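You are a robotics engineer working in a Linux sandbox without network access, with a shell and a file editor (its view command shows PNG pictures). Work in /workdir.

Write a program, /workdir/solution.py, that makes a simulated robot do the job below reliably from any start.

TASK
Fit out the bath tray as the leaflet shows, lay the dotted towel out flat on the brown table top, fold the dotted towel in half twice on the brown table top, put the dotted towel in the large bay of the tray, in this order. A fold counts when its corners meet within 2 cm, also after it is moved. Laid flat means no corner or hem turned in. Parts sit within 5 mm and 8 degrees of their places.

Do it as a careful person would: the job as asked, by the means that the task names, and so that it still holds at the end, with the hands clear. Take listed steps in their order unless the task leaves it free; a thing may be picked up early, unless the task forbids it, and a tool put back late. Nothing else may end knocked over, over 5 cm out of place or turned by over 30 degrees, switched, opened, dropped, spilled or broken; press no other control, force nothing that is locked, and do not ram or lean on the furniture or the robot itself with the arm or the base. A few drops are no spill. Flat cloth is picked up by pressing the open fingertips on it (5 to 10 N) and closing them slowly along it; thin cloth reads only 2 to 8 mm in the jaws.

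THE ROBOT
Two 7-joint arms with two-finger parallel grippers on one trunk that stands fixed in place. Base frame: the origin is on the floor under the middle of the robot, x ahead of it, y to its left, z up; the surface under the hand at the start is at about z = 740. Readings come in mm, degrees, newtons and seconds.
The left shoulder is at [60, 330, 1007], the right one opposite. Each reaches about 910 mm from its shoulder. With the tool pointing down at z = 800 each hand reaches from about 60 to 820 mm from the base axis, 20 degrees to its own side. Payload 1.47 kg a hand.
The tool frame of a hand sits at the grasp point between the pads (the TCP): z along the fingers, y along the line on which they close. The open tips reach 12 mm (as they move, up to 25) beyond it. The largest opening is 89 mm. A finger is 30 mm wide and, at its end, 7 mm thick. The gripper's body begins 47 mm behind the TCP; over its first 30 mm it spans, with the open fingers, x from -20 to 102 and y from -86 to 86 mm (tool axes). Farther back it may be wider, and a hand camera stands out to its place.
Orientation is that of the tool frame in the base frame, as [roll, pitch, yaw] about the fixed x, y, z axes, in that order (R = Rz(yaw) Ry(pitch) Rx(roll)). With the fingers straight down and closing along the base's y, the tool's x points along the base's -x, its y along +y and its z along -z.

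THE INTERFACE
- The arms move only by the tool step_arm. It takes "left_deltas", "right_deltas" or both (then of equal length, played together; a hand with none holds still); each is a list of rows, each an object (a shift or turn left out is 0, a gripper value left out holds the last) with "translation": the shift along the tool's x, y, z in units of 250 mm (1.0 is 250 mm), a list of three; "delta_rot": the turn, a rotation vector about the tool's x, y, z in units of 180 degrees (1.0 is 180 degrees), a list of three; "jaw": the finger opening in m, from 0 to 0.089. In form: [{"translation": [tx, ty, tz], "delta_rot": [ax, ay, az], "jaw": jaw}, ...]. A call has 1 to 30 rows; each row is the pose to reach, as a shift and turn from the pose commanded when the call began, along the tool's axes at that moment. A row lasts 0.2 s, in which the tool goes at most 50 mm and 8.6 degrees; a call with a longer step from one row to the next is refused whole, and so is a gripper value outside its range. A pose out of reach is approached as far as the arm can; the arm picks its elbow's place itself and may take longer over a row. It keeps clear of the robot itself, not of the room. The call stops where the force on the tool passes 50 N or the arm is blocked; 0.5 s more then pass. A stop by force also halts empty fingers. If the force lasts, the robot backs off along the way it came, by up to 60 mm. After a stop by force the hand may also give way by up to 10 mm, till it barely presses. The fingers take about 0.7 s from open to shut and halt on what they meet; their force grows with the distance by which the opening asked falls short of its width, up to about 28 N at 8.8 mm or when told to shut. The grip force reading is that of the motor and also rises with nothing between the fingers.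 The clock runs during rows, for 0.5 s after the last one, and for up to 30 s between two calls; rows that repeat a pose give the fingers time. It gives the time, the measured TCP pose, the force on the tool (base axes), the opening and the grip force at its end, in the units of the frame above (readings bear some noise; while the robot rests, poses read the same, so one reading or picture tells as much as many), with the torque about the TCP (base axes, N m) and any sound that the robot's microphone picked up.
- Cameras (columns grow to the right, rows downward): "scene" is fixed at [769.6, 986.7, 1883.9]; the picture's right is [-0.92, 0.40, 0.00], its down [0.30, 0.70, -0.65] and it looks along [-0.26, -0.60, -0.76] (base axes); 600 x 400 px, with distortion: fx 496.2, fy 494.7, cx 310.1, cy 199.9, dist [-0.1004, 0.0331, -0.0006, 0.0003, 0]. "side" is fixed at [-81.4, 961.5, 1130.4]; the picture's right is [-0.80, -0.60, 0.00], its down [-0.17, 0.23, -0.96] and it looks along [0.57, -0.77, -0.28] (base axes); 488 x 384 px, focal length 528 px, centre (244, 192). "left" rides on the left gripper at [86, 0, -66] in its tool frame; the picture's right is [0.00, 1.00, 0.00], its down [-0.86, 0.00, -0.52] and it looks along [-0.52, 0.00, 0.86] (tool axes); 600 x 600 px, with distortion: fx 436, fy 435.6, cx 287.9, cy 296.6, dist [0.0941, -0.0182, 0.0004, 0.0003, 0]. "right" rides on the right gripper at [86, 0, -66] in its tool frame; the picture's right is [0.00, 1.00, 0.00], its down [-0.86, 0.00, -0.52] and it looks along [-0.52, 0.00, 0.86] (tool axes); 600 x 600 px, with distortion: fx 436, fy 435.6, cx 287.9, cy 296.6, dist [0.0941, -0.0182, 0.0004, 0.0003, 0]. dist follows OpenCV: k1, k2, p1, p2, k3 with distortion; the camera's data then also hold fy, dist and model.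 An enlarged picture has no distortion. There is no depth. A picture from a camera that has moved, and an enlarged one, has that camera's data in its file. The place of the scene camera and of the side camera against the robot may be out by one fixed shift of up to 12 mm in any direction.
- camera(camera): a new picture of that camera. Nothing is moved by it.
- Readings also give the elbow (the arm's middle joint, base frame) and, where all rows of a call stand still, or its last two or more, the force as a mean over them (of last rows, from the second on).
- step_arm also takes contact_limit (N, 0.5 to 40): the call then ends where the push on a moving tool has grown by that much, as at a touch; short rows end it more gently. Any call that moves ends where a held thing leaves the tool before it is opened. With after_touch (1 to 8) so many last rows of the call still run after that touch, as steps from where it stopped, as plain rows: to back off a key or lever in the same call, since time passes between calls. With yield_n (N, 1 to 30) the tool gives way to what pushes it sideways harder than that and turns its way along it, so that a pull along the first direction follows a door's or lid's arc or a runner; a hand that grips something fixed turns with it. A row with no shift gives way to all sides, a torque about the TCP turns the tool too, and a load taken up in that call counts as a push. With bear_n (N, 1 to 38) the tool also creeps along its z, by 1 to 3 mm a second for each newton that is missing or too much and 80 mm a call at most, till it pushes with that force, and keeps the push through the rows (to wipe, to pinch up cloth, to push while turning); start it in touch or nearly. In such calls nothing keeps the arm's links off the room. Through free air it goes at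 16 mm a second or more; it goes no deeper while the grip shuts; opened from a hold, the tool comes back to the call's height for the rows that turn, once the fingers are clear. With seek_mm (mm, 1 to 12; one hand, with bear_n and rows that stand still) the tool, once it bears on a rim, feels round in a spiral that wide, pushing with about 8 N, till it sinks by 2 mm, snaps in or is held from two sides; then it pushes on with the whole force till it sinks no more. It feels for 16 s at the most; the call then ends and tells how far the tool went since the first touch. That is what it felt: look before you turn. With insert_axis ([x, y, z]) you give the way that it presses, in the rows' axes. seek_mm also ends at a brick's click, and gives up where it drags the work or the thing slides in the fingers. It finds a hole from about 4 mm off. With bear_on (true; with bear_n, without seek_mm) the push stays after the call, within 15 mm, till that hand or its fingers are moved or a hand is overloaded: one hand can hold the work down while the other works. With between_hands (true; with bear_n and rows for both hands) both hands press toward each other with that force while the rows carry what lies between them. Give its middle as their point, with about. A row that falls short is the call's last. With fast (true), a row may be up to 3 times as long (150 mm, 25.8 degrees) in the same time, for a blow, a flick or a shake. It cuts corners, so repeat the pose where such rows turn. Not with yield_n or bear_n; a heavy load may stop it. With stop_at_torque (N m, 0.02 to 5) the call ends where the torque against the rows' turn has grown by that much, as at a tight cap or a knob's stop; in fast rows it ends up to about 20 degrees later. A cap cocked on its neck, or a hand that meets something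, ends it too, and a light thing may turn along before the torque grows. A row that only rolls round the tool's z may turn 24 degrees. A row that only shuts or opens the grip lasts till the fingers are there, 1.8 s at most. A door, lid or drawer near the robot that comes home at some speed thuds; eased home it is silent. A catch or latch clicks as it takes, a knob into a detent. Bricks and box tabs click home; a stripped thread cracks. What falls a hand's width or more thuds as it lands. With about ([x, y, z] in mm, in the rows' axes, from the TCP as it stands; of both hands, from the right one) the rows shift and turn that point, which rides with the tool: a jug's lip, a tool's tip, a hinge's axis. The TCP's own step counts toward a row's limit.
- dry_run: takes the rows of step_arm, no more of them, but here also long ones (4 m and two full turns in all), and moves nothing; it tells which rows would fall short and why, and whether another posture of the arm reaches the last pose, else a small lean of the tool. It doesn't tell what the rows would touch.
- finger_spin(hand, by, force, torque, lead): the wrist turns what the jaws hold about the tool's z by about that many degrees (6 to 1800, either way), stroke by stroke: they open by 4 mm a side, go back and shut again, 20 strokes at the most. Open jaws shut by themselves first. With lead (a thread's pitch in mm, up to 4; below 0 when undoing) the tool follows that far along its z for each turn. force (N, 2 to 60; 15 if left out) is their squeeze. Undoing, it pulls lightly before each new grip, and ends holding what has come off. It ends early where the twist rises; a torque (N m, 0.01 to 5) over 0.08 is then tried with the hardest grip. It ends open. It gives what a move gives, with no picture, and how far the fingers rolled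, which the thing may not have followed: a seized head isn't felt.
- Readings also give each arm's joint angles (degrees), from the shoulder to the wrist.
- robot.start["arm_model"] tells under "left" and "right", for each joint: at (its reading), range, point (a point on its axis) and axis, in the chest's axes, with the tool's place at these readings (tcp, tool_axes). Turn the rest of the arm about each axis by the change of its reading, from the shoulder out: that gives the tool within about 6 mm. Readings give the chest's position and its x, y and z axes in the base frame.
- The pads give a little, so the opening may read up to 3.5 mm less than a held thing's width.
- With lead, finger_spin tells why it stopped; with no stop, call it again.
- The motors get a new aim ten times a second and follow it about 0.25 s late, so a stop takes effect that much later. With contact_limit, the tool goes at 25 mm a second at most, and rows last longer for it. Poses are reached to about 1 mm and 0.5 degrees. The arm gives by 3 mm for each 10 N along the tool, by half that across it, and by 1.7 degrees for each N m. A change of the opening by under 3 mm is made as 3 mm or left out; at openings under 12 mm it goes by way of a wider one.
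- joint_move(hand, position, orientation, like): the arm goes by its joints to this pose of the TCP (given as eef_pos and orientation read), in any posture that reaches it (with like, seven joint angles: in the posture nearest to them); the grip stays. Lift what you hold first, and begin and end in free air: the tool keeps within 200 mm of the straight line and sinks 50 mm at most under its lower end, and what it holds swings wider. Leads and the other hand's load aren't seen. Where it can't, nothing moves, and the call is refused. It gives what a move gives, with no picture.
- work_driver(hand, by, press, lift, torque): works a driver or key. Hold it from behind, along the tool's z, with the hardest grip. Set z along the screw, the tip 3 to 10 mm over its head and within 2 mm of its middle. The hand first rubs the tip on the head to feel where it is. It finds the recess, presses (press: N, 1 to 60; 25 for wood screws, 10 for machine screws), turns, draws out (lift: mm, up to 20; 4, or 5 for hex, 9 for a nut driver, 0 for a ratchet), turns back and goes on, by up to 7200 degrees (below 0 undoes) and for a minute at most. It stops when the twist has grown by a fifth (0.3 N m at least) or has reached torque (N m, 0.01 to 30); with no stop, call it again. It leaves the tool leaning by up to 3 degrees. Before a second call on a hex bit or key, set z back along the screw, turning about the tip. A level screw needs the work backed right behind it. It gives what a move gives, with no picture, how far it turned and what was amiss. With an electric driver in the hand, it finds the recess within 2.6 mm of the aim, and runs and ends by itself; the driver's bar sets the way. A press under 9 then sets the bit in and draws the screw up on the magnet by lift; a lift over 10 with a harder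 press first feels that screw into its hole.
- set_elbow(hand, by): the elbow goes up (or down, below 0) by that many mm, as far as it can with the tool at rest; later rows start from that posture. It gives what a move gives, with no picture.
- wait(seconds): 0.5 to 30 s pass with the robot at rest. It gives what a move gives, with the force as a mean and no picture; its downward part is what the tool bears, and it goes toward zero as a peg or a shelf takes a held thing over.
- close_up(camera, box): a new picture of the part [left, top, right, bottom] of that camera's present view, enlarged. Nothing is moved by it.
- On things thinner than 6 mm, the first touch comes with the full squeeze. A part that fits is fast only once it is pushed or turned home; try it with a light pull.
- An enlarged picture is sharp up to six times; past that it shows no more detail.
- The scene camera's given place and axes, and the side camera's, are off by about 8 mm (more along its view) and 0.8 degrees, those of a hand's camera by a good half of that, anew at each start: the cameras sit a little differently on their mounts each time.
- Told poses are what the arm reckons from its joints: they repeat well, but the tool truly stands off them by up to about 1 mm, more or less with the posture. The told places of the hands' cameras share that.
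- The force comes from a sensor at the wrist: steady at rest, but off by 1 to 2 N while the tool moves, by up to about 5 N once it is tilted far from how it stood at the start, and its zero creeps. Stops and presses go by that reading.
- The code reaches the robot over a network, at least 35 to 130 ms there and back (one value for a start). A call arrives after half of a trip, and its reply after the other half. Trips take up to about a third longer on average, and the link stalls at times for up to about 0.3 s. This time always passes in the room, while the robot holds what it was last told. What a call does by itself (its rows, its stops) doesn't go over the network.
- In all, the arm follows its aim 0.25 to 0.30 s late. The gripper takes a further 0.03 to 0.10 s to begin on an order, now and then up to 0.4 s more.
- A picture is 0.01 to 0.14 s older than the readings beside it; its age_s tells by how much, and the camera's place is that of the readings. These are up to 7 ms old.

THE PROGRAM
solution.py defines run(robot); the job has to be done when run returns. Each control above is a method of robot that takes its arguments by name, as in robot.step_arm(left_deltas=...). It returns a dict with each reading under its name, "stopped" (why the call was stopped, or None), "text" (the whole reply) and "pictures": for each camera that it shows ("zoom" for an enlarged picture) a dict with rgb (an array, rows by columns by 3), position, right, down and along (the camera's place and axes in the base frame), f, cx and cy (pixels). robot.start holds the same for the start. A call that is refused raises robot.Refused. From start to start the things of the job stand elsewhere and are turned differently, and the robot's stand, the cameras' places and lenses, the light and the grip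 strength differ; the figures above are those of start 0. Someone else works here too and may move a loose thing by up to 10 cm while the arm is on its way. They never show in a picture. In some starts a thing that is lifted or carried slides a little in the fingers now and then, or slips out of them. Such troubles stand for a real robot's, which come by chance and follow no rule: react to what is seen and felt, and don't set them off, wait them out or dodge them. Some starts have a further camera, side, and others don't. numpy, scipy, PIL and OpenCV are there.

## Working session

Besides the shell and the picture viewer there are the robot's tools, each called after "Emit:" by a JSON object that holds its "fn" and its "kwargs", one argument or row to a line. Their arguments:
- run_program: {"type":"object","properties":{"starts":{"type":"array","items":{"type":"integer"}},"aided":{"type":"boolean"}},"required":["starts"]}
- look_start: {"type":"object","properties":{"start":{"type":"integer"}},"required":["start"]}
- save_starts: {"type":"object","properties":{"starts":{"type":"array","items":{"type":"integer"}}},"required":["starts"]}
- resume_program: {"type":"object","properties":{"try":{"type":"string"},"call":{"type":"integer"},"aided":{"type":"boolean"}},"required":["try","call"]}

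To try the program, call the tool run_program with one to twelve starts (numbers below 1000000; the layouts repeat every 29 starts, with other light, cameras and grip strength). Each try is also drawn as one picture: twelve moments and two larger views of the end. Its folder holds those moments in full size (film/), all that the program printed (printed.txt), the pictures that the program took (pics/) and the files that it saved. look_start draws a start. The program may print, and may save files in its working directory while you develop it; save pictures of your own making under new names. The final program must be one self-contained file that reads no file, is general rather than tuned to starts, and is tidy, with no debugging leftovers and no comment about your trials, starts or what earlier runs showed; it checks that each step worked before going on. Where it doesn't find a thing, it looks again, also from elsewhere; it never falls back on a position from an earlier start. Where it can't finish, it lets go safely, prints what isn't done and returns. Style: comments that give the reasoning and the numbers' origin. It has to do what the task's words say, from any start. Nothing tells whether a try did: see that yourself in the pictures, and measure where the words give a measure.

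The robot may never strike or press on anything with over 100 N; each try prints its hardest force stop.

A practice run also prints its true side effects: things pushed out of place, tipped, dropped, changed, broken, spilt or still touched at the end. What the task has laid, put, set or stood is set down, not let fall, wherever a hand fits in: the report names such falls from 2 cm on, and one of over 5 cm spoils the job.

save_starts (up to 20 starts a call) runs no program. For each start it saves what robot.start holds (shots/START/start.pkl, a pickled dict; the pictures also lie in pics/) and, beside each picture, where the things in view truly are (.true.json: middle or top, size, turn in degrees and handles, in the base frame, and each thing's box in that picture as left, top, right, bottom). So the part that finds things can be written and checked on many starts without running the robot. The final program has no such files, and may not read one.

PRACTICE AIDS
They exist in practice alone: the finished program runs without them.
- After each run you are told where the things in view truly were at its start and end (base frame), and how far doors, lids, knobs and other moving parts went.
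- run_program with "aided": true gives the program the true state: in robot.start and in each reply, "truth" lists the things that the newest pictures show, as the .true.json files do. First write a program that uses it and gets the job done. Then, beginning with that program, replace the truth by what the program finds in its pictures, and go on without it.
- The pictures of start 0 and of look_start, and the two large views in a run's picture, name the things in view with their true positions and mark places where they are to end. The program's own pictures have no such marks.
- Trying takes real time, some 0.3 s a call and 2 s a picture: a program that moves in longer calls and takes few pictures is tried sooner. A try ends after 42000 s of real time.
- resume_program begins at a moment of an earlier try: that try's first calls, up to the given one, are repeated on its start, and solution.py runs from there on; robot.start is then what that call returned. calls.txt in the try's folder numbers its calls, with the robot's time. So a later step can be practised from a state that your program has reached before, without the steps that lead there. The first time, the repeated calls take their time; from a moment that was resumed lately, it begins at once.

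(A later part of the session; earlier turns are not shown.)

```bash
cd /workdir; cat src/h_towel.py
```

```text
# ---------------------------------------------------------------------------------------------
# Handling cloth
# ---------------------------------------------------------------------------------------------

LAYER = 1.9             # the cloth's thickness, as the fingertips feel it
BITE = 36.0             # how far in from a corner the inner finger comes down
AHEAD, LEFTWARD = np.eye(2)


def fingertips(pose):
    """The middle of the shut fingers' ends (30 by 14), at the height of their lowest edge."""
    axes = tool_axes(pose)
    return pose[:3] + axes[:, 2] * tip_length(0) - UP * (abs(axes[2, :2]) @ [15, 7])


def tip_pose(hand, point, heading, lean=(0, 0)):
    """The pose with the shut fingertips at this point, turned and leant as the arm needs it."""
    pose = np.array([*point, heading, *lean], float)
    roll, outward = wrist_roll(hand, pose), unit(pose[:2] - shoulder(hand)[:2])
    pose[3] += SIDE[hand] * (np.clip(roll, -158, 158) - roll)
    for _ in range(20):
        pose[:3] += point - fingertips(pose)
        spare = spare_reach(hand, pose)
        if 7 < spare < 500:
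            break
        pose[4:] += 2 * outward * np.sign(100 - spare)
    return pose


def pad_end(pose, opening, side):
    """The lower edge of the pad that stands to this side."""
    axes = tool_axes(pose)
    return pose[:3] + axes @ [0, np.sign(axes[:2, 1] @ side) * opening / 2, tip_length(opening)]


def arms_meet(poses):
    """Seen from above, a wrist has to stay 130 from the other forearm, and the hands apart."""
    wrists = {hand: (pose[:3] - 247 * tool_axes(pose)[:, 2])[:2] for hand, pose in poses.items()}
    gap = min(norm(np.linspace(wrists[hand], shoulder(hand)[:2]) - wrists[OTHER[hand]]).min()
              for hand in SIDE)
    return gap < 130 or clearance(poses['left'], 30, np.vstack(hand_parts(poses['right'], 30))) < 8


def lean_apart(poses, hands):
    """Lean these hands to their own sides, about their fingertips, till the arms are clear."""
    poses = dict(poses)
    for hand in list(hands) * 14:
        pose = poses[hand]
        if -SIDE[hand] * pose[5] > 34 or not arms_meet(poses):
            break
        poses[hand] = tip_pose(hand, fingertips(pose), pose[3], pose[4:] - [0, 3 * SIDE[hand]])
    return poses


def kept_apart(ways):
    """The same ways, with the hands leaning apart wherever two come close."""
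    if len(ways) == 1:
        return ways
    stages = [lean_apart(zip(ways, poses), SIDE) for poses in zip(*ways.values())]
    return {hand: [stage[hand] for stage in stages] for hand in ways}


class Pinch:
    """A hand's way to take cloth, with the jaws closing along the tip's inward way.

    The inner finger comes down `bite` in from the edge and stays, while the outer one sweeps
    the edge up to it. `facing` is the side to which the hand's camera looks.
    """

    def __init__(self, hand, tip, facing, bite=BITE):
        self.hand, self.tip, self.facing, self.bite = hand, tip, facing, bite
        self.opening = bite + 10
        point = at_height(tip.bite(bite - self.opening / 2), TABLE)
        heading = in_range(hand, [*point, angle_of(tip.inward) + 90 * facing, 0, 0])[3]
        self.pose = tip_pose(hand, point, heading)
        self.hover = tip_pose(hand, point + 140 * UP, heading)
        self.inward = toward(self.pose[3] - 90 * facing)
        self.strain = norm(self.pose[4:])
        # On which side of the jaws, along the tool's x, a true corner's long hem comes out.
        self.long_side = 0 if tip.hems is None else -np.sign(toward(self.pose[3]) @ tip.hems[0])


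class ClothHands:
    """Looks at the towel, takes it, carries it and lets go of it."""

    def __init__(self, cell):
        self.cell = cell
        self.centre = None      # about where the towel is
        self.outline = None     # as the last overview showed it
        self.holds = {}         # by hand: the pinch with which it has the towel

    # Looking -----------------------------------------------------------------------------------

    def find(self):
        cell = self.cell
        for lookouts in (LOOKOUTS, MORE_LOOKOUTS):
            if len(cell.heap) == 0:
                cell.note_heap([view for hand in SIDE for view in cell.scan(hand, lookouts)])
        if len(cell.heap) == 0:
            raise Trouble('the towel was not found')
        self.centre, cell.heap = np.median(cell.heap, 0)[:2], np.empty((0, 3))

    def overview(self, height, hand='left'):
        """See the whole towel from above, with a hand that holds nothing."""
        cell = self.cell
        if self.centre is None:
            self.find()
        if hand in self.holds or not self.holds and self.centre[1] < -180:
            hand = 'right'
        if OTHER[hand] not in self.holds:
            cell.park(OTHER[hand])
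        for _ in range(3):
            # Aimed short of the middle, as the fingers fill the picture's lowest third.
            point = at_height(self.centre - 0.22 * height * AHEAD, TABLE)
            view = cell.look_at(hand, point, height, 180, 10)
            cloth = Cloth(view, self.centre, 330, covers=cell.hand_parts(OTHER[hand]))
            if cloth.area < 5000:
                self.centre = None
                raise Trouble('the towel is no longer where it was')
            last, self.centre, self.outline = self.centre, cloth.box().mean(0), cloth.outline
            if self.holds or not cloth.cut.any() or norm(self.centre - last) < 15:
                break
        return cloth

    def aim(self, pinch, leeway):
        """Go over the place and look again; a single corner is measured anew from there."""
        cell, hand, tip = self.cell, pinch.hand, pinch.tip
        for pose in (pinch.pose, pinch.hover):
            self.make_room(hand, pose)
        cell.travel(hand, pinch.hover, OPEN)
        cloth = Cloth(cell.look(hand), tip.place, 110, covers=cell.hand_parts(OTHER[hand]))
        for seen in cloth.tips() if pinch.bite == BITE else ():
            shift = norm(seen.place - tip.place)
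            if shift < leeway and seen.inward @ tip.inward > 0.6:
                aimed = Pinch(hand, seen, pinch.facing)
                better = seen.hems is not None or tip.hems is None or shift > 10
                return aimed if better and self.can_pinch(aimed) else pinch
        near = cloth.outline[~cloth.cut & (norm(cloth.outline - tip.place) < 70)]
        if len(near) == 0 or np.quantile(cKDTree(self.outline).query(near)[0], 0.6) > leeway / 2:
            raise Trouble('the towel has moved')
        return pinch

    # Taking and letting go ---------------------------------------------------------------------

    def is_clear(self, hand, way, opening):
        points = self.cell.obstacles()
        return (all(reachable(hand, pose) for pose in way)
                and all(clearance(pose, opening, points) > 2 for pose in way[::-1]))

    def first_clear(self, plans, opening=10):
        for ways in map(kept_apart, plans):
            if all(self.is_clear(hand, way, opening) for hand, way in ways.items()):
                return ways
        raise Trouble('there is no room to lay the towel')

    def can_pinch(self, pinch):
        return (pinch.strain < 9 and pinch.pose[0] > self.cell.table_edge
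                and self.is_clear(pinch.hand, [pinch.hover, pinch.pose], pinch.opening))

    def fitting(self, hand, tip, facing, bite=BITE):
        """The pinch at this tip, a little askew if there is no room for it otherwise."""
        pinches = [Pinch(hand, Tip(tip.place, toward(angle_of(tip.inward) + skew)), facing, bite)
                   for skew in (0, 10, -10, 20, -20, 30)]
        return next(filter(self.can_pinch, pinches), pinches[0])

    def make_room(self, hand, pose):
        """Get the other hand out of the way of this pose: it parks, or leans if it holds cloth."""
        cell, other = self.cell, OTHER[hand]
        poses = {hand: pose, other: cell.pose(other)}
        if arms_meet(poses) and other in self.holds:
            leant = lean_apart(poses, [other])[other]
            cell.move(self.first_clear({other: [shifted(leant, rise * UP)]} for rise in (0, 20, 40)))
        elif arms_meet(poses):
            cell.park(other)

    def touch(self, hand, pose, opening, height):
        """Feel down toward a pose from that far above; gives it as it is at the first touch."""
        cell = self.cell
        cell.move({hand: shifted(pose, height * UP)}, opening=opening)
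        cell.glide({hand: shifted(pose, -5 * UP)}, step=4, contact_limit=3)
        return lifted_to(pose, cell.place(hand)[2] + 0.3 * max(cell.force(hand)[2], 0))

    def close_on(self, pinch):
        """Press the open fingertips down, shut them slowly and lift what they have."""
        cell, hand, widest = self.cell, pinch.hand, pinch.opening
        self.make_room(hand, pinch.pose)
        pose = self.touch(hand, pinch.pose, widest, 20 if pinch.tip.score > 0.6 else 45)
        anchor = pad_end(pose, widest, pinch.inward)
        gap = np.clip(pad_end(pose, widest, -pinch.inward)[2] - TABLE - 1, 0, 9) * pinch.tip.free

        def standing(opening):
            """The inner finger on the cloth, and the hand leant till the outer meets the table."""
            lean = np.degrees(gap / (max(opening, 0.3 * widest) + 7)) * pinch.inward
            leant = pose + [0, 0, 0, 0, *lean]
            return shifted(leant, anchor - pad_end(leant, opening, pinch.inward))

        if gap > LAYER:
            anchor = pad_end(self.touch(hand, standing(widest), widest, 6), widest, pinch.inward)
        openings = np.r_[widest, np.linspace(widest, 0, int(widest / 6) + 2), 0, 0]
        # Arm and pads give 0.45 mm a newton, so 3.5 mm past the first touch press with 8 N. The
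        # fingers are a row late, and a row that moved them alone would wait for them.
        path = [shifted(standing(opening), (0.4 * (row % 2) - 3.7) * UP)
                for row, opening in enumerate([widest, *openings[:-1]])]
        cell.play({hand: path}, openings)
        # Lifting straight up would drag the towel along.
        cell.glide({hand: tip_pose(hand, anchor + [*12 * pinch.inward, 22], pose[3])}, step=15)
        if self.has_cloth(hand):
            self.holds[hand] = pinch

    def has_cloth(self, hand):
        return 1.0 < self.cell.opening(hand) < 22

    def take(self, *pinches):
        """Pinch with one hand after the other; one that misses looks and tries again."""
        if not all(map(self.can_pinch, pinches)):
            raise Trouble('the hands cannot take the towel where it lies')
        for pinch in pinches:
            for leeway in (25, 50, 50):
                if pinch.hand not in self.holds:
                    self.close_on(self.aim(pinch, leeway))
            if pinch.hand not in self.holds:
                raise Trouble(f'the {pinch.hand} hand does not get hold of the towel')

    def carry(self, ways, step=30):
        self.cell.move(ways, step=step)
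        if not all(map(self.has_cloth, self.holds)):
            raise Trouble('the towel slipped out')

    def let_go(self, hand, outward, floor=TABLE, reach=24):
        """Open, and lay the end that stood in the jaws over outward, as the cloth keeps a bend.

        The inner finger stays at first, then swings round the bend so as not to drag, and pats
        the end down at `reach` from there.
        """
        cell, pose = self.cell, self.cell.pose(hand)
        root = at_height(fingertips(pose), floor)
        openings = np.array([10, 20, 30, 30])
        marks = [(0, 7), *zip(openings / 2, [8] * 4), (15, 18),
                 *zip(15 + reach * np.array([0.6, 0.9, 1]), (18, 10, 0))]
        points = [root + [*out * outward, rise] for out, rise in marks]
        # Close to the leaflet the hand leans away from it, and at worst leaves the swing out.
        way = self.first_clear(({hand: [tip_pose(hand, point, pose[3], (lean, 0))
                                        for point in points[:count]]}
                                for count in (9 if reach else 6, 6) for lean in (0, 10, 20, 30)),
                               30)[hand]
        self.make_room(hand, way[0])
        if norm(pose - way[0]) > 4:
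            cell.glide({hand: way[0]})
        cell.play({hand: way[1:5]}, openings)
        self.holds.pop(hand, None)
        if way[6:]:
            cell.glide({hand: way[5:]}, step=6, contact_limit=5)
        cell.move({hand: [backed_off(cell.pose(hand), 40), backed_off(way[3], 100)]})

    # Smoothing ---------------------------------------------------------------------------------

    def iron(self, edges, top=TABLE + LAYER, depth=55):
        """Flatten what is curled or turned over at these hands' edges, whose top is that high.

        It is a pinch played backward: the inner finger holds the cloth down `depth` in, while
        the outer one skims outward, rising a little to lift a hook over, and pats the very edge.
        """
        cell = self.cell
        ahead = np.r_[depth - 20, depth - 20, np.linspace(depth - 20, 2, int(depth / 8)), 2, 2, 2]
        openings = depth - 7 - ahead        # the finger's end is 7 thick
        heights = np.interp(ahead, (2, 11, 23, 40), (2, 5, 3.5, 3))
        heights[-2:] = -4

        def way(hand, edge, facing, tilt):
            pin = at_height(edge.bite(depth), top - 2.5)
            heading = in_range(hand, [*pin, angle_of(edge.inward) + 90 * facing, 0, 0])[3]
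            upright = tip_pose(hand, at_height(edge.bite(depth / 2), top), heading,
                               tilt * toward(heading))
            poses = []
            for opening, height in zip(np.r_[openings[0], openings[:-1]], np.r_[3, heights[:-1]]):
                lean = min((height + 1) / (opening + 7), 0.14)
                pose = upright.copy()
                pose[4:] -= (np.degrees(lean) + upright[4:] @ edge.inward) * edge.inward
                lift = 7 * max(lean, 0) + 15 * abs(tool_axes(pose)[2, 0])
                poses.append(shifted(pose, pin + lift * UP - pad_end(pose, opening, edge.inward)))
            return [shifted(poses[0], 7 * UP), *poses, shifted(poses[-1], 15 * UP)]

        ways = {}
        for hand, edge in edges.items():
            options = [way(hand, edge, facing, tilt) for tilt in (0, 8, -8) for facing in (1, -1)]
            options.sort(key=lambda each: 20 * norm(each[-1][4:]) + abs(each[0] - cell.pose(hand))[3])
            clear = [each for each in options if self.is_clear(hand, each[::len(each) - 2], depth - 9)]
            if clear:
                ways[hand] = clear[0]
        together = len(ways) == 2 and not arms_meet({hand: way[0] for hand, way in ways.items()})
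        for group in [ways] if together else [{hand: ways[hand]} for hand in ways]:
            for hand, poses in group.items():
                self.make_room(hand, poses[0])
                cell.travel(hand, shifted(poses[0], 45 * UP), openings[0])
            cell.move({hand: poses[0] for hand, poses in group.items()}, step=25)
            cell.play(group, np.r_[openings[0], openings, openings[-1]])
            cell.move({hand: shifted(poses[-1], 80 * UP) for hand, poses in group.items()})

    def point_at(self, hand, corner):
        """Bring the shut fingers over the cloth inside a corner; gives the pose that is on it."""
        cell, point = self.cell, at_height(corner.bite(34), TABLE)
        for spin, lean in itertools.product((90, 135, 45, 0), (0, 12, 24)):
            headings = [in_range(hand, [*point, heading, 0, 0])[3]
                        for heading in angle_of(corner.inward) + spin + np.array([0, 180])]
            for heading in sorted(headings, key=lambda heading: abs(heading - cell.pose(hand)[3])):
                pose = tip_pose(hand, point, heading, -lean * corner.inward)
                if self.is_clear(hand, [pose], 25):
                    self.make_room(hand, pose)
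                    cell.travel(hand, shifted(pose, 60 * UP), 0)
                    return pose
        raise Trouble(f'the {hand} hand cannot get at a corner')

    def slide(self, corners, shifts):
        """Press these hands' fingertips on near corners, and take the top layer through shifts."""
        cell, ways = self.cell, {}
        for hand, corner in corners.items():
            pose = self.touch(hand, self.point_at(hand, corner), 0, 20)
            marks = np.repeat([(0, 0), *shifts[hand]], 2, 0)    # 2 mm past the touch are 4 N
            ways[hand] = [shifted(pose, [*shift, -2]) for shift in marks]
            ways[hand].append(shifted(ways[hand][-1], 16 * UP))
        cell.move(ways, step=9)
        cell.move({hand: shifted(way[-1], 75 * UP) for hand, way in ways.items()})
```

```bash
cd /workdir; cat src/i_fold.py
```

```text
# ---------------------------------------------------------------------------------------------
# Spreading, folding and stowing the towel
# ---------------------------------------------------------------------------------------------

# A fold's arc: how far along and how high, as shares of the whole way, and the angle at which
# the side hem then leaves the jaws. It stays under the half circle, so that it pulls nothing.
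ARC = np.array([(0.15, 0.19, 45), (0.32, 0.36, 75), (0.5, 0.45, 100), (0.72, 0.32, 130),
                (0.9, 0.14, 160), (1, 0, 180)])
TRAIL_ANGLES = (90, 100, 130, 165, 180)


def trail(end, forward, drop, drag):
    """Points for the fingertips that lay down cloth which hangs `drop` below them.

    Its lower end lands while the hand is already moving on, so it trails and is not tucked under.
    """
    marks = ((drop + drag + 25, drop + 35), (0.8 * drop + 0.9 * drag, 0.8 * drop),
             (0.42 * drop + 0.6 * drag, 0.38 * drop), (30 + 0.2 * drag, 27), (0, 7))
    return [at_height(end - back * forward, TABLE + height) for back, height in marks]


def corner_way(hand, heading, points, edges):
    """Poses through these points, from this heading on, with the tool's x along the edges."""
    way = []
    for point, edge in zip(points, edges):
        down = unit(edge * edge[2] - UP)
        pose = pose_from(point, np.array([edge, np.cross(down, edge), down]).T, heading)
        heading = pose[3]
        way.append(tip_pose(hand, point, heading, pose[4:]))
    return way


def pad_edges(across, forward, angles, tilt=0.7):
    """How the pads' lower edge has to run for a held corner to stay smooth: at 45 to both hems.

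    One hem goes `across` to the other hand; the other leaves at these angles from `forward`,
    downward at 90 and backward at 180. A shorter `forward` or a lesser tilt spares the wrist.
    """
    return unit([[*across - cos * forward, tilt * sin] for cos, sin in toward(angles)])


def mirrored(tip, target):
    """A tip as it lies once it is folded over onto the target."""
    forward = unit(target - tip.place)
    return Tip(target, tip.inward - 2 * forward * (tip.inward @ forward))


def fold_way(pinch, other, target, floor, tilt):
    """Poses that take a pinch over the arc, with a hem spanned from it to the other pinch."""
    tip = pinch.tip
    start, end = tip.bite(pinch.bite), mirrored(tip, target).bite(pinch.bite)
    forward, across = unit(end - start), other.tip.place - tip.place
    across = unit(across - forward * (across @ forward))
    points = at_height(start + ARC[:, :1] * (end - start), floor + 7 + ARC[:, 1] * norm(end - start))
    slant = (tip.inward @ across) / (tip.inward @ forward)      # 1 at a corner, 0 square on a hem
    edges = pad_edges(across, slant * forward, ARC[:, 2], slant * tilt)
    facing = np.sign(tool_axes(pinch.pose)[:2, 0] @ across)
    return corner_way(pinch.hand, pinch.pose[3], points, facing * edges)


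def by_hands(frame, wanted):
    """These corners of the frame, the near and then the far ones, each by the hand on its side."""
    for pair in sorted({k // 2 for k in wanted}):
        yield {('right', 'left')[k % 2]: frame[k] for k in wanted if k // 2 == pair}


class Folder(ClothHands):
    """Each step looks first, does one thing, and gives the step that is to follow.

    The towel is laid out beside the tray with its long hems across. Its far half is folded
    toward the robot and then its left half to the right, so that all corners end near right.
    """

    def __init__(self, cell):
        super().__init__(cell)
        self.shunned = []       # places where pinching has led nowhere
        self.kept = []          # pinches that were kept from one laying down to the next
        self.touch_ups = []     # what has been tried since the towel was last laid or folded
        self.targets = []       # the corners on which the last fold was to come down
        self.corner = self.find_room()

    def tray_side(self):
        return self.cell.things[TRAY].skin[:, 1].max()

    def find_room(self):
        """Where the flat towel's far right corner had best be, for the hands to do both folds."""
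        nearest = np.array([self.cell.table_edge + SHORT, self.tray_side()])
        points = self.cell.obstacles()[::2]
        tree = cKDTree(points[points[:, 2] < TABLE + 30, :2])

        def room(corner):
            inwards = toward([45, -45, 145, 225])
            tips = list(map(Tip, corner + grid((-SHORT, 0), (0, LONG)), inwards))
            tips += [tips[1], Tip(corner - (SHORT / 2 + 22) * AHEAD, LEFTWARD)]
            pinches = list(map(Pinch, ('right', 'left') * 3, tips, (-1, 1, 1, -1, 1, 1)))
            poses = [pinch.pose for pinch in pinches] + [pinches[4].hover]
            towel = corner + grid(np.linspace(-SHORT, 0, 30), np.linspace(0, LONG, 30))
            gaps = [clearance(pose, BITE + 10, points) for pose in poses]
            gaps += [505 - spare_reach(pinch.hand, pinch.pose) for pinch in pinches]
            gaps += [2 * (corner[0] - nearest[0]), 2 * tree.query(towel)[0].min()]
            strain = sum(pinch.strain for pinch in pinches)
            return -np.exp(-np.array(gaps) / 10).sum() - strain / 15 - corner[0] / 80

        return max(nearest + grid(range(5, 110, 6), range(45, 200, 10)), key=room)

    # Spreading ---------------------------------------------------------------------------------

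    def promise(self, pinch):
        tried = sum(norm(place - pinch.tip.place) < 40 for place in self.shunned)
        return pinch.tip.score - 0.4 * tried

    def merit(self, pair):
        """How much two pinches promise: most do two true corners with a long hem between them."""
        left, right = (self.cell.pose(pinch.hand) if pinch.hand in self.holds else pinch.pose
                       for pinch in pair)
        line = (left - right)[:2]
        swing = wrap(angle_of(line) - 90)
        if norm(line) < 170 or abs(swing) > 120:
            return -np.inf
        merit = min(norm(line), 300) / 600 - abs(swing) / 900 - 0.8 * (norm(line) > LONG + 10)
        for pinch in pair:
            if pinch.hand not in self.holds:
                tip, to_other = pinch.tip, -SIDE[pinch.hand] * unit(line)
                merit += self.promise(pinch)
                if tip.hems is not None:
                    merit += (tip.hems @ to_other > 0.85) @ [0.5, -0.3]
                # Turning to the hang should not wind the cloth round.
                twist = wrap(angle_of(tip.inward) - angle_of(to_other))
                merit -= abs(pinch.pose[3] - 180 * SIDE[pinch.hand] - swing - twist) / 600
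        return merit

    def choose(self, tips):
        """Pinches for the empty hands; a single one if no two hands can take it at once."""
        options = {}
        for hand in SIDE:
            pinches = (Pinch(hand, tip, facing) for tip in tips for facing in (1, -1))
            options[hand] = ([self.holds[hand]] if hand in self.holds
                             else list(filter(self.can_pinch, pinches)))
        best = max(itertools.product(*options.values()), key=self.merit, default=None)
        if best and self.merit(best) > -1:
            # The near one first: it can then lean out from under the other's forearm.
            return sorted((pinch for pinch in best if pinch.hand not in self.holds),
                          key=lambda pinch: pinch.pose[0])
        singles = options['left'] + options['right']
        if self.holds or not singles:
            raise Trouble('the towel offers no place to take it by')
        return [max(singles, key=self.promise)]

    def stretch(self):
        """Hang the towel between the hands and part them till it is taut; gives the span."""
        cell = self.cell
        poses = {hand: cell.pose(hand) for hand in SIDE}
        left, right = (fingertips(pose) for pose in poses.values())
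        apart, swing = norm((left - right)[:2]), wrap(angle_of(left - right) - 90)
        span = min(apart - 10, 330)
        start, top = (left + right) / 2, at_height(self.corner + [-260, LONG / 2], TABLE + 330)
        ways = {hand: [] for hand in SIDE}
        for share, rise in ((0, 0.25), (0.25, 0.65), (0.5, 0.9), (0.75, 1), (1, 1)):
            middle = start + (top - start) * [share, share, rise]
            half = toward(90 + (1 - share) * swing) * (apart + rise * (span - apart)) / 2
            for hand, pose in poses.items():
                heading = pose[3] + share * (180 * SIDE[hand] - pose[3])
                ways[hand].append(tip_pose(hand, middle + [*SIDE[hand] * half, 0], heading))
        self.carry(kept_apart(ways), 45)
        cell.glide({hand: shifted(way[-1], [0, SIDE[hand] * (440 - span) / 2, 0])
                    for hand, way in ways.items()}, step=5, contact_limit=2.5)
        return norm(fingertips(cell.pose('left')) - fingertips(cell.pose('right')))

    def lay(self, span, drop, drag, facings=None):
        """Go from the hang down and ahead to where the far hem is to lie."""
        def ways(hand, shift):
            side = SIDE[hand]
            end = self.corner + shift + [-0.7 * BITE, 0.7 * BITE + span * (side > 0)]
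            # Dragging draws the near hem out; the hands keep 180 from the robot's middle.
            points = trail(end, AHEAD, drop, min(drag, end[0] - drop - 205))
            for swing, lean in itertools.product((1, 0.6), (0, 12, 24)):    # away from the leaflet
                edges = np.eye(3)[[0] * len(points)]
                if facings:
                    edges = facings[hand] * pad_edges(-side * LEFTWARD, swing * AHEAD, TRAIL_ANGLES)
                way = corner_way(hand, 180 * side, points, edges)
                way[2:] = [tip_pose(hand, point, pose[3], pose[4:] + lean * AHEAD)
                           for point, pose in zip(points[2:], way[2:])]
                if self.is_clear(hand, way, 14):
                    yield way

        shifts = ([0, 0], [-8, 10], [10, -10], [-16, 25], [30, 0], [-30, 45], [-45, 70])
        plans = ({hand: next(ways(hand, shift), None) for hand in SIDE} for shift in shifts)
        self.carry(self.first_clear(plan for plan in plans if all(plan.values())), 35)

    def lay_open(self, span):
        """Lay it by a diagonal or a short hem, so that its other two corners lie open.

        By a diagonal, the half that hung toward the robot ends on top. The hand whose long hem
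        runs along that half keeps its hold, and the other is to take that hem's far end.
        """
        keeper, drop = 'right', LONG - 25
        if span > LONG - 50:
            keeper, drop = min(('right', 'left'), key=lambda hand: self.holds[hand].long_side), 245
        self.lay(span - 10, drop, min(self.corner[0] - self.cell.table_edge - drop - 50, 30))
        pinch, freed = self.holds[keeper], [OTHER[keeper]]
        if pinch.tip.hems is None and span < 430 or self.kept.count(pinch) == 2:
            freed.append(keeper)
        self.kept.append(pinch)
        self.shunned = [self.cell.place(freed[0])[:2]]
        for hand in freed:
            self.let_go(hand, SIDE[hand] * LEFTWARD)

    def draw_out(self, hand):
        """Lift the towel with one hand, and lay it down at its full length along the table."""
        cell = self.cell
        if self.holds.pop(OTHER[hand], None):
            cell.grip(OPEN, OTHER[hand])
        cell.park(OTHER[hand])
        pose, outward = cell.pose(hand), SIDE[hand] * LEFTWARD
        roll = np.clip(wrist_roll(hand, pose), -150, 150)

        def with_roll(point):
            heading = angle_of(point - shoulder(hand)) + SIDE[hand] * (180 + roll)
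            return tip_pose(hand, point, heading)

        end = np.array([self.corner[0] - 190, self.tray_side() + 330]) + 235 * outward
        ways = self.first_clear({hand: list(map(with_roll, trail(end, outward, 390, drag)))}
                                for drag in (20, -50, -110))
        cell.travel(hand, with_roll(at_height(fingertips(pose), TABLE + 430)))
        self.carry(ways, 45)
        self.centre = end - 210 * outward
        self.let_go(hand, outward)

    def put_down(self):
        """Leave the towel to the hand that more surely has a corner."""
        self.draw_out(max(self.holds, key=lambda hand: self.holds[hand].tip.score))

    def spread(self, corners=()):
        """Take the towel by two points and lay it down anew; the span tells which they were."""
        cell = self.cell
        tips = [Tip(corner.bite(max(corner.missing - 3, 0)), corner.inward) for corner in corners]
        pinches = self.choose(tips or self.overview(520).tips())
        self.shunned += [pinch.tip.place for pinch in pinches]
        self.take(*pinches)
        self.shunned, self.touch_ups = [], []
        self.centre = self.corner + [-SHORT / 2, LONG / 2]
        facings = {hand: pinch.long_side or np.sign(
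            cell.axes(hand)[:, 0] @ (cell.place(OTHER[hand]) - cell.place(hand)))
            for hand, pinch in self.holds.items()}
        span = self.stretch() if len(self.holds) == 2 else 0
        # Between the jaws a short hem spans about 270, a long one 360 and a diagonal 440.
        if 320 < span < 400:
            self.lay(span - 1, SHORT - 0.7 * BITE, 100, facings)
            for hand, side in SIDE.items():
                self.let_go(hand, unit(AHEAD + side * LEFTWARD))
            return self.smooth
        if span > 235:
            self.lay_open(span)
        else:
            self.put_down()
        return self.spread

    def smooth(self):
        """See to the corners and pull out wrinkles; fold the towel once it lies flat."""
        cloth, done = self.overview(520), self.touch_ups
        frame = cloth.frame()
        turned_in = [k for k in range(4) if frame[k].missing > 7.5]
        slacks = [SHORT, SHORT, LONG, LONG] - cloth.sides()
        if slacks.max() > 50 or cloth.area < 0.88 * LONG * SHORT:
            return self.spread
        if turned_in and all(done.count(k) < 2 for k in turned_in):
            done += turned_in
            for corners in by_hands(frame, turned_in):
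                self.iron(corners, depth=np.clip(40 + 2 * max(
                    corner.missing for corner in corners.values()), 55, 95))
        elif turned_in or slacks[:2].max() > 18 or cloth.area < 0.95 * LONG * SHORT:
            # What strokes don't bring out is tucked under; taken by its near hem, it turns over.
            return self.spread(frame[:2])
        elif slacks[2:].max() > 10 and done.count('tug') < 3:
            done.append('tug')
            right, left = frame[:2] if slacks[2] > slacks[3] else frame[2:]
            # 10 mm past taut and back, so that the cloth does not snap back.
            pulls = np.outer(slacks[2:].max() + [10, 3], unit(left.place - right.place)) / 2
            self.slide({'right': right, 'left': left}, {'right': -pulls, 'left': pulls})
        else:
            pinches = [self.fitting('right', frame[2], 1), self.fitting('left', frame[3], -1)]
            self.fold(pinches, [corner.place for corner in frame[:2]], 1)
            return self.fold_again
        return self.smooth

    # Folding -----------------------------------------------------------------------------------

    def fold(self, pinches, targets, layers):
        """Take an end by two places and lay them over onto the same two of the other end."""
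        floor = TABLE + layers * LAYER
        ways = self.first_clear({pinch.hand: fold_way(pinch, other, target, floor, tilt)
                                 for pinch, other, target in zip(pinches, pinches[::-1], targets)}
                                for tilt in (0.7 / layers, 0.3 / layers, 0))
        self.take(*pinches)
        self.carry(ways)
        self.centre = self.centre + (targets[0] - pinches[0].tip.place) / 4
        self.targets, self.touch_ups = targets[:3 - layers], []
        ends = {pinch.hand: mirrored(pinch.tip, target) for pinch, target in zip(pinches, targets)}
        for pinch in pinches[::-1]:
            self.let_go(pinch.hand, -ends[pinch.hand].inward, floor, SWING * (pinch.bite - 12))
        self.iron(ends, floor + layers * LAYER, pinches[0].bite + 28)

    def true_up(self, cloth, layers):
        """See that the corners on top lie flat on their targets; tells if anything was done."""
        corners, frame = cloth.corners(), cloth.frame()
        for hand, target, outer in zip(('right', 'left'), self.targets, frame):
            near = [each for each in corners if norm(each.place - target) < 40]
            if not near and hand not in self.touch_ups:
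                self.touch_ups.append(hand)
                self.iron({hand: outer}, TABLE + 2 * layers * LAYER, 90)
                return True
        return False

    def fold_again(self):
        """Fold the strip's left end over: its two corners in one hand, its crease in the other."""
        cloth = self.overview(440)
        if np.abs(cloth.sides() - np.repeat((SHORT / 2, LONG), 2)).max() > 30:
            return self.unfold
        if self.true_up(cloth, 1):
            return self.fold_again
        frame = cloth.frame()
        # The crease stands up as a loop and so seems displaced; the corners tell where it is.
        right, left = frame[0].place, frame[1].place
        along, across = unit(right - left), toward(angle_of(right - left) + 90)
        pinches = [self.fitting('right', frame[1], 1, 44),
                   self.fitting('left', Tip(left + 140 * across, along), -1, 38)]
        self.fold(pinches, [right - 3 * along, right + 145 * across - 3 * along], 2)
        return self.stow

    def unfold(self):
        """A pinch with both fingers on the cloth takes the top layer alone; the rest falls open."""
        corner = self.overview(440).frame()[0]
        self.take(Pinch('right', Tip(corner.bite(30), corner.inward, free=0), -1, 44))
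        self.put_down()
        return self.spread

    def stow(self):
        """Take all layers at the open end, and trail it into the bay over the tray's far wall."""
        cell, cloth = self.cell, self.overview(340)
        if np.abs(cloth.sides() - np.repeat((SHORT / 2, LONG / 2), 2)).max() > 30:
            return self.unfold
        if self.true_up(cloth, 2):
            return self.stow
        cell.park('left')
        cell.view_tray()
        tray, hem = cell.things[TRAY], cloth.middle(0, 2)
        floor = tray.world(BAY_FLOOR)
        pinch = Pinch('right', hem, 1, STOW_BITE)
        way = [tip_pose('right', at_height(hem.bite(depth), TABLE + height), pinch.pose[3])
               for depth, height in ((80, 110), (130, 200), (130, 300))]
        marks = ((150, 295), (155, 180), (90, 145), (10, 80), (-30, 35), (pinch.bite - 108, 14))
        way += [tip_pose('right', floor + tray.axes @ [ahead, 0, height], wrap(tray.yaw) - 270)
                for ahead, height in marks]
        ways = self.first_clear([{'right': way}])
        self.take(pinch)
        self.carry(ways)
        self.centre = floor[:2]
        self.let_go('right', -tray.axes[:2, 0], floor[2] + 3 * LAYER, 24 * SWING)
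        end = Tip(tray.world(BAY_FLOOR - [103, 0, 0])[:2], tray.axes[:2, 0])
        self.iron({'right': end}, floor[2] + 4 * LAYER, 90)
        return self.inspect

    def inspect(self):
        cloth = self.overview(340, 'right')
        return None

    def recover(self):
        """Let go of what lies on the table, lay down what still hangs, and draw back."""
        cell = self.cell
        self.holds = {hand: pinch for hand, pinch in self.holds.items() if self.has_cloth(hand)}
        for hand in SIDE:
            if cell.place(hand)[2] < TABLE + 80:
                self.holds.pop(hand, None)
                cell.grip(30, hand)
                cell.glide({hand: lifted_to(cell.pose(hand), TABLE + 150)})
        if self.holds:
            self.put_down()
        for hand in SIDE:
            cell.park(hand)
        cell.straighten()

    def run(self, step=None):
        step, repeats = step or self.spread, 0
        with contextlib.suppress(Trouble):
            self.recover()
        for _ in range(ROUNDS):
            try:
                following = step()
            except Trouble as trouble:
                print(f'Trying again: {trouble}.')
                following, repeats = step, repeats + 3
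                with contextlib.suppress(Trouble):
                    self.recover()
            if following is None:
                return
            repeats = repeats + 1 if following == step else 0
            step = following if repeats < 10 else self.spread
        raise Trouble('the towel is not done')


ROUNDS = 30
STOW_BITE = 60
SWING = 1
```

```bash
cd /workdir; cat src/a_rig.py; cat src/z_run.py; cat exp/b1.py; cat tools/build.sh
```

```text
"""Fit out the bath tray, lay the dotted towel flat, fold it twice and stow it in the tray.

Everything is found with the two hand cameras: the fixed cameras stand anywhere in the room
and are often hidden by the arms. Lengths are in mm, angles in degrees, forces in N, and
places are in the base frame unless a comment says otherwise.
"""
import contextlib
import itertools

import cv2
import numpy as np
from scipy.optimize import least_squares
from scipy.spatial import cKDTree
from scipy.spatial.transform import Rotation

TABLE = 740.0                       # height of the table top, from the robot's description
SIDE = {'left': 1, 'right': -1}     # sign of y on each arm's own side
OTHER = {'left': 'right', 'right': 'left'}
UP = np.array([0.0, 0.0, 1.0])
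OPEN = 89.0                         # the largest finger opening


class Trouble(Exception):
    """A step did not work; the caller looks again and tries anew."""


# ---------------------------------------------------------------------------------------------
# Geometry
# ---------------------------------------------------------------------------------------------

def norm(vector):
    return np.linalg.norm(vector, axis=-1)


def unit(vector):
    vector = np.asarray(vector, float)
    return vector / (norm(vector)[..., None] + 1e-12)


def angle_of(vector):
    return np.degrees(np.arctan2(vector[1], vector[0]))


def toward(angle):
    """The level unit vector(s) at this angle from the base's x."""
    return np.stack([np.cos(np.radians(angle)), np.sin(np.radians(angle))], -1)


def wrap(angle, period=360):
    return (angle + period / 2) % period - period / 2


def turn(vector):
    """Rotation matrix for a rotation vector in degrees."""
    return cv2.Rodrigues(np.radians(np.asarray(vector, float)))[0]


def at_height(xy, z):
    """Level point(s), or the x and y of 3-D ones, put at height z."""
    xy = np.asarray(xy, float)[..., :2]
    return np.concatenate([xy, np.broadcast_to(z, xy.shape[:-1])[..., None]], -1)


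def grid(*axes):
    return np.stack(np.meshgrid(*axes, indexing='ij'), -1).reshape(-1, len(axes)).astype(float)


# ---------------------------------------------------------------------------------------------
# The arms
#
# A pose is [x, y, z, heading, lean x, lean y]. The heading is the direction of the tool's -x
# (the way the hand camera looks) with the fingers down; the lean then tips the fingers toward
# the base's x and y. Headings are not wrapped: they follow the last joint through its range.
# ---------------------------------------------------------------------------------------------

def tool_axes(pose):
    return turn([pose[5], -pose[4], 0]) @ turn(UP * pose[3]) @ np.diag([-1.0, 1.0, -1.0])


def pose_from(place, axes, near):
    """The pose with these tool axes whose heading is within half a turn of `near`."""
    lean = unit(axes[:2, 2]) * np.degrees(np.arccos(np.clip(-axes[2, 2], -1, 1)))
    heading = angle_of(-turn([-lean[1], lean[0], 0]) @ axes[:, 0])
    return np.array([*place, near + wrap(heading - near), *lean])


def shifted(pose, shift):
    return np.array([*(np.asarray(pose[:3]) + shift), *pose[3:]])


def lifted_to(pose, z):
    return np.array([pose[0], pose[1], z, *pose[3:]])


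def tip_length(opening):
    """How far the tips reach past the TCP: they swing on 55 mm links, from 12 (open) to 25."""
    return np.sqrt(55 ** 2 - (opening / 2 - 9) ** 2) - 30


def shoulder(hand):
    return np.array([60.0, SIDE[hand] * 330.0, 1007.0])


def wrist_roll(hand, pose):
    """About the last joint's angle; it is 0 with the camera on the side away from the shoulder."""
    return SIDE[hand] * (pose[3] - angle_of(pose[:3] - shoulder(hand))) - 180


def in_range(hand, pose):
    """The same pose, with the heading that lies within the last joint's one turn."""
    pose = np.array(pose, float)
    roll = wrist_roll(hand, pose)
    pose[3] += SIDE[hand] * (wrap(roll) - roll)
    return pose


def spare_reach(hand, pose):
    """How much farther the arm could stretch.

    From arm_model: the wrist's centre lies 247 behind the TCP and 76 to the shoulder's side of
    the tool's axis, and upper arm and forearm are 649 long together.
    """
    along = tool_axes(pose)[:, 2]
    back = shoulder(hand) - (pose[:3] - 247 * along)
    return 649 - norm(back - 76 * unit(back - along * (back @ along)))


def reachable(hand, pose):
    """Neither stretched out nor folded up, and 10 degrees short of the last joint's stops."""
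    return 5 < spare_reach(hand, pose) < 505 and abs(wrist_roll(hand, pose)) < 165


class Arms:
    """Moves the hands through poses and keeps the latest readings."""

    def __init__(self, robot):
        self.robot = robot
        self.readings = robot.start

    def call(self, control, **arguments):
        try:
            reply = getattr(self.robot, control)(**arguments)
        except self.robot.Refused as refusal:
            raise Trouble(f'{control} was refused: {refusal}') from refusal
        if 'left_eef_pos' in reply:
            self.readings = reply
        return reply

    def place(self, hand):
        return np.array(self.readings[hand + '_eef_pos'])

    def axes(self, hand):
        angles = self.readings[hand + '_orientation']
        return Rotation.from_euler('xyz', angles, degrees=True).as_matrix()

    def opening(self, hand):
        return self.readings[hand + '_gripper_width']

    def force(self, hand):
        return np.array(self.readings[hand + '_contact_force'])

    def pose(self, hand):
        roll = self.readings[hand + '_joint angles'][6]
        near = angle_of(self.place(hand) - shoulder(hand)) + SIDE[hand] * (180 + roll)
        return pose_from(self.place(hand), self.axes(hand), near)

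    def row(self, hand, pose, opening):
        axes = self.axes(hand)
        spin = Rotation.from_matrix(axes.T @ tool_axes(pose)).as_rotvec() / np.pi
        row = {'translation': ((pose[:3] - self.place(hand)) @ axes / 250).tolist(),
               'delta_rot': spin.tolist()}
        if opening is not None:
            row['jaw'] = float(opening) / 1000
        return row

    def play(self, paths, openings, **options):
        """Run one pose a row, 30 rows a call; gives the reason if the robot stopped early."""
        for first in range(0, len(openings), 30):
            part = slice(first, first + 30)
            rows = {hand + '_deltas': [self.row(hand, *aim)
                                       for aim in zip(path[part], openings[part])]
                    for hand, path in paths.items()}
            stopped = self.call('step_arm', **rows, **options)['stopped']
            if stopped:
                return stopped
        return None

    def glide(self, ways, step=45.0, opening=None, **options):
        """Move each hand in straight lines through its poses, the hands keeping in step.

        A row may go 50 mm and 8.6 degrees; the rest is room for the gap between the measured
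        and the commanded pose.
        """
        ways = {hand: np.vstack([self.pose(hand), way]) for hand, way in ways.items()}
        legs = np.diff(list(ways.values()), axis=1)
        counts = np.maximum(norm(legs[..., :3]) / step,
                            (abs(legs[..., 3]) + norm(legs[..., 4:])) / 7.7).max(0)
        marks = np.concatenate([[0], np.cumsum(np.floor(counts) + 1)])
        ticks = np.arange(1, marks[-1] + 1)
        paths = {hand: np.stack([np.interp(ticks, marks, column) for column in way.T], 1)
                 for hand, way in ways.items()}
        return self.play(paths, [opening] * len(ticks), **options)

    def move(self, ways, **options):
        """Glide, and insist on arriving."""
        stopped = self.glide(ways, **options)
        if stopped:
            raise Trouble(f'the move was stopped: {stopped}')
        for hand, way in ways.items():
            if norm(np.atleast_2d(way)[-1, :3] - self.place(hand)) > 12:
                raise Trouble(f'the {hand} hand fell short')

    def by_joints(self, hand, pose):
        """Go to a pose, or stay at it, with the elbow upright over the shoulder."""
        angles = Rotation.from_matrix(tool_axes(pose)).as_euler('xyz', degrees=True)
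        bearing = -SIDE[hand] * angle_of(pose[:3] - shoulder(hand))
        self.call('joint_move', hand=hand, position=pose[:3].tolist(), orientation=angles.tolist(),
                  like=[float(bearing), -20, 0, 110, 0, 70, float(wrist_roll(hand, pose))])

    def mind_elbow(self, hand):
        """As the hand turns, its elbow drifts sideways and down, toward whatever stands there."""
        aside = toward(angle_of(self.place(hand) - shoulder(hand)) + 90)
        if abs((self.readings[hand + '_elbow'] - shoulder(hand))[:2] @ aside) > 120:
            with contextlib.suppress(Trouble):
                self.call('set_elbow', hand=hand, by=300)

    def grip(self, opening, *hands):
        self.call('step_arm', **{hand + '_deltas': [{'jaw': opening / 1000}] for hand in hands})


def run(robot):
    cell = Cell(robot)
    try:
        cell.survey()
        for shape in Fitter(cell).fit_out():
            print(f'Not done: the {shape.name} is not in its place.')
        Folder(cell).run()
    except Trouble as trouble:
        print(f'Not done: {trouble}.')


_stow = Folder.stow
def stow(self):
    global STOW_BITE
    STOW_BITE = (45, 60, 72)[START % 3]; return _stow(self)
Folder.stow = stow
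_carry = Folder.carry
def carry(self, ways, step=30):
    if step < 40: [self.cell.look(h) for h in ways]; print('PEEK held', _tw())
    _carry(self, ways, step)
    if step < 40: [self.cell.look(h) for h in ways]; print('PEEK laid', _tw())
Folder.carry = carry
_let_go = Folder.let_go
def let_go(self, hand, *a):
    _let_go(self, hand, *a); self.cell.look(hand); print('PEEK let', hand, _tw())
Folder.let_go = let_go
LIMIT = 6500
#!/bin/sh
# build.sh final | build.sh dev [experiment.py ...]
cd /workdir; mode=$1; shift
if [ "$mode" = final ]; then cat src/[a-z]_*.py > solution.py; else cat src/[a-z]_*.py "$@" tools/dev.py > solution.py; fi
python3 -m py_compile solution.py && wc -l solution.py
mkdir -p /tmp/imp && cd /tmp/imp && python3 -c "import runpy; runpy.run_path('/workdir/solution.py')"
```

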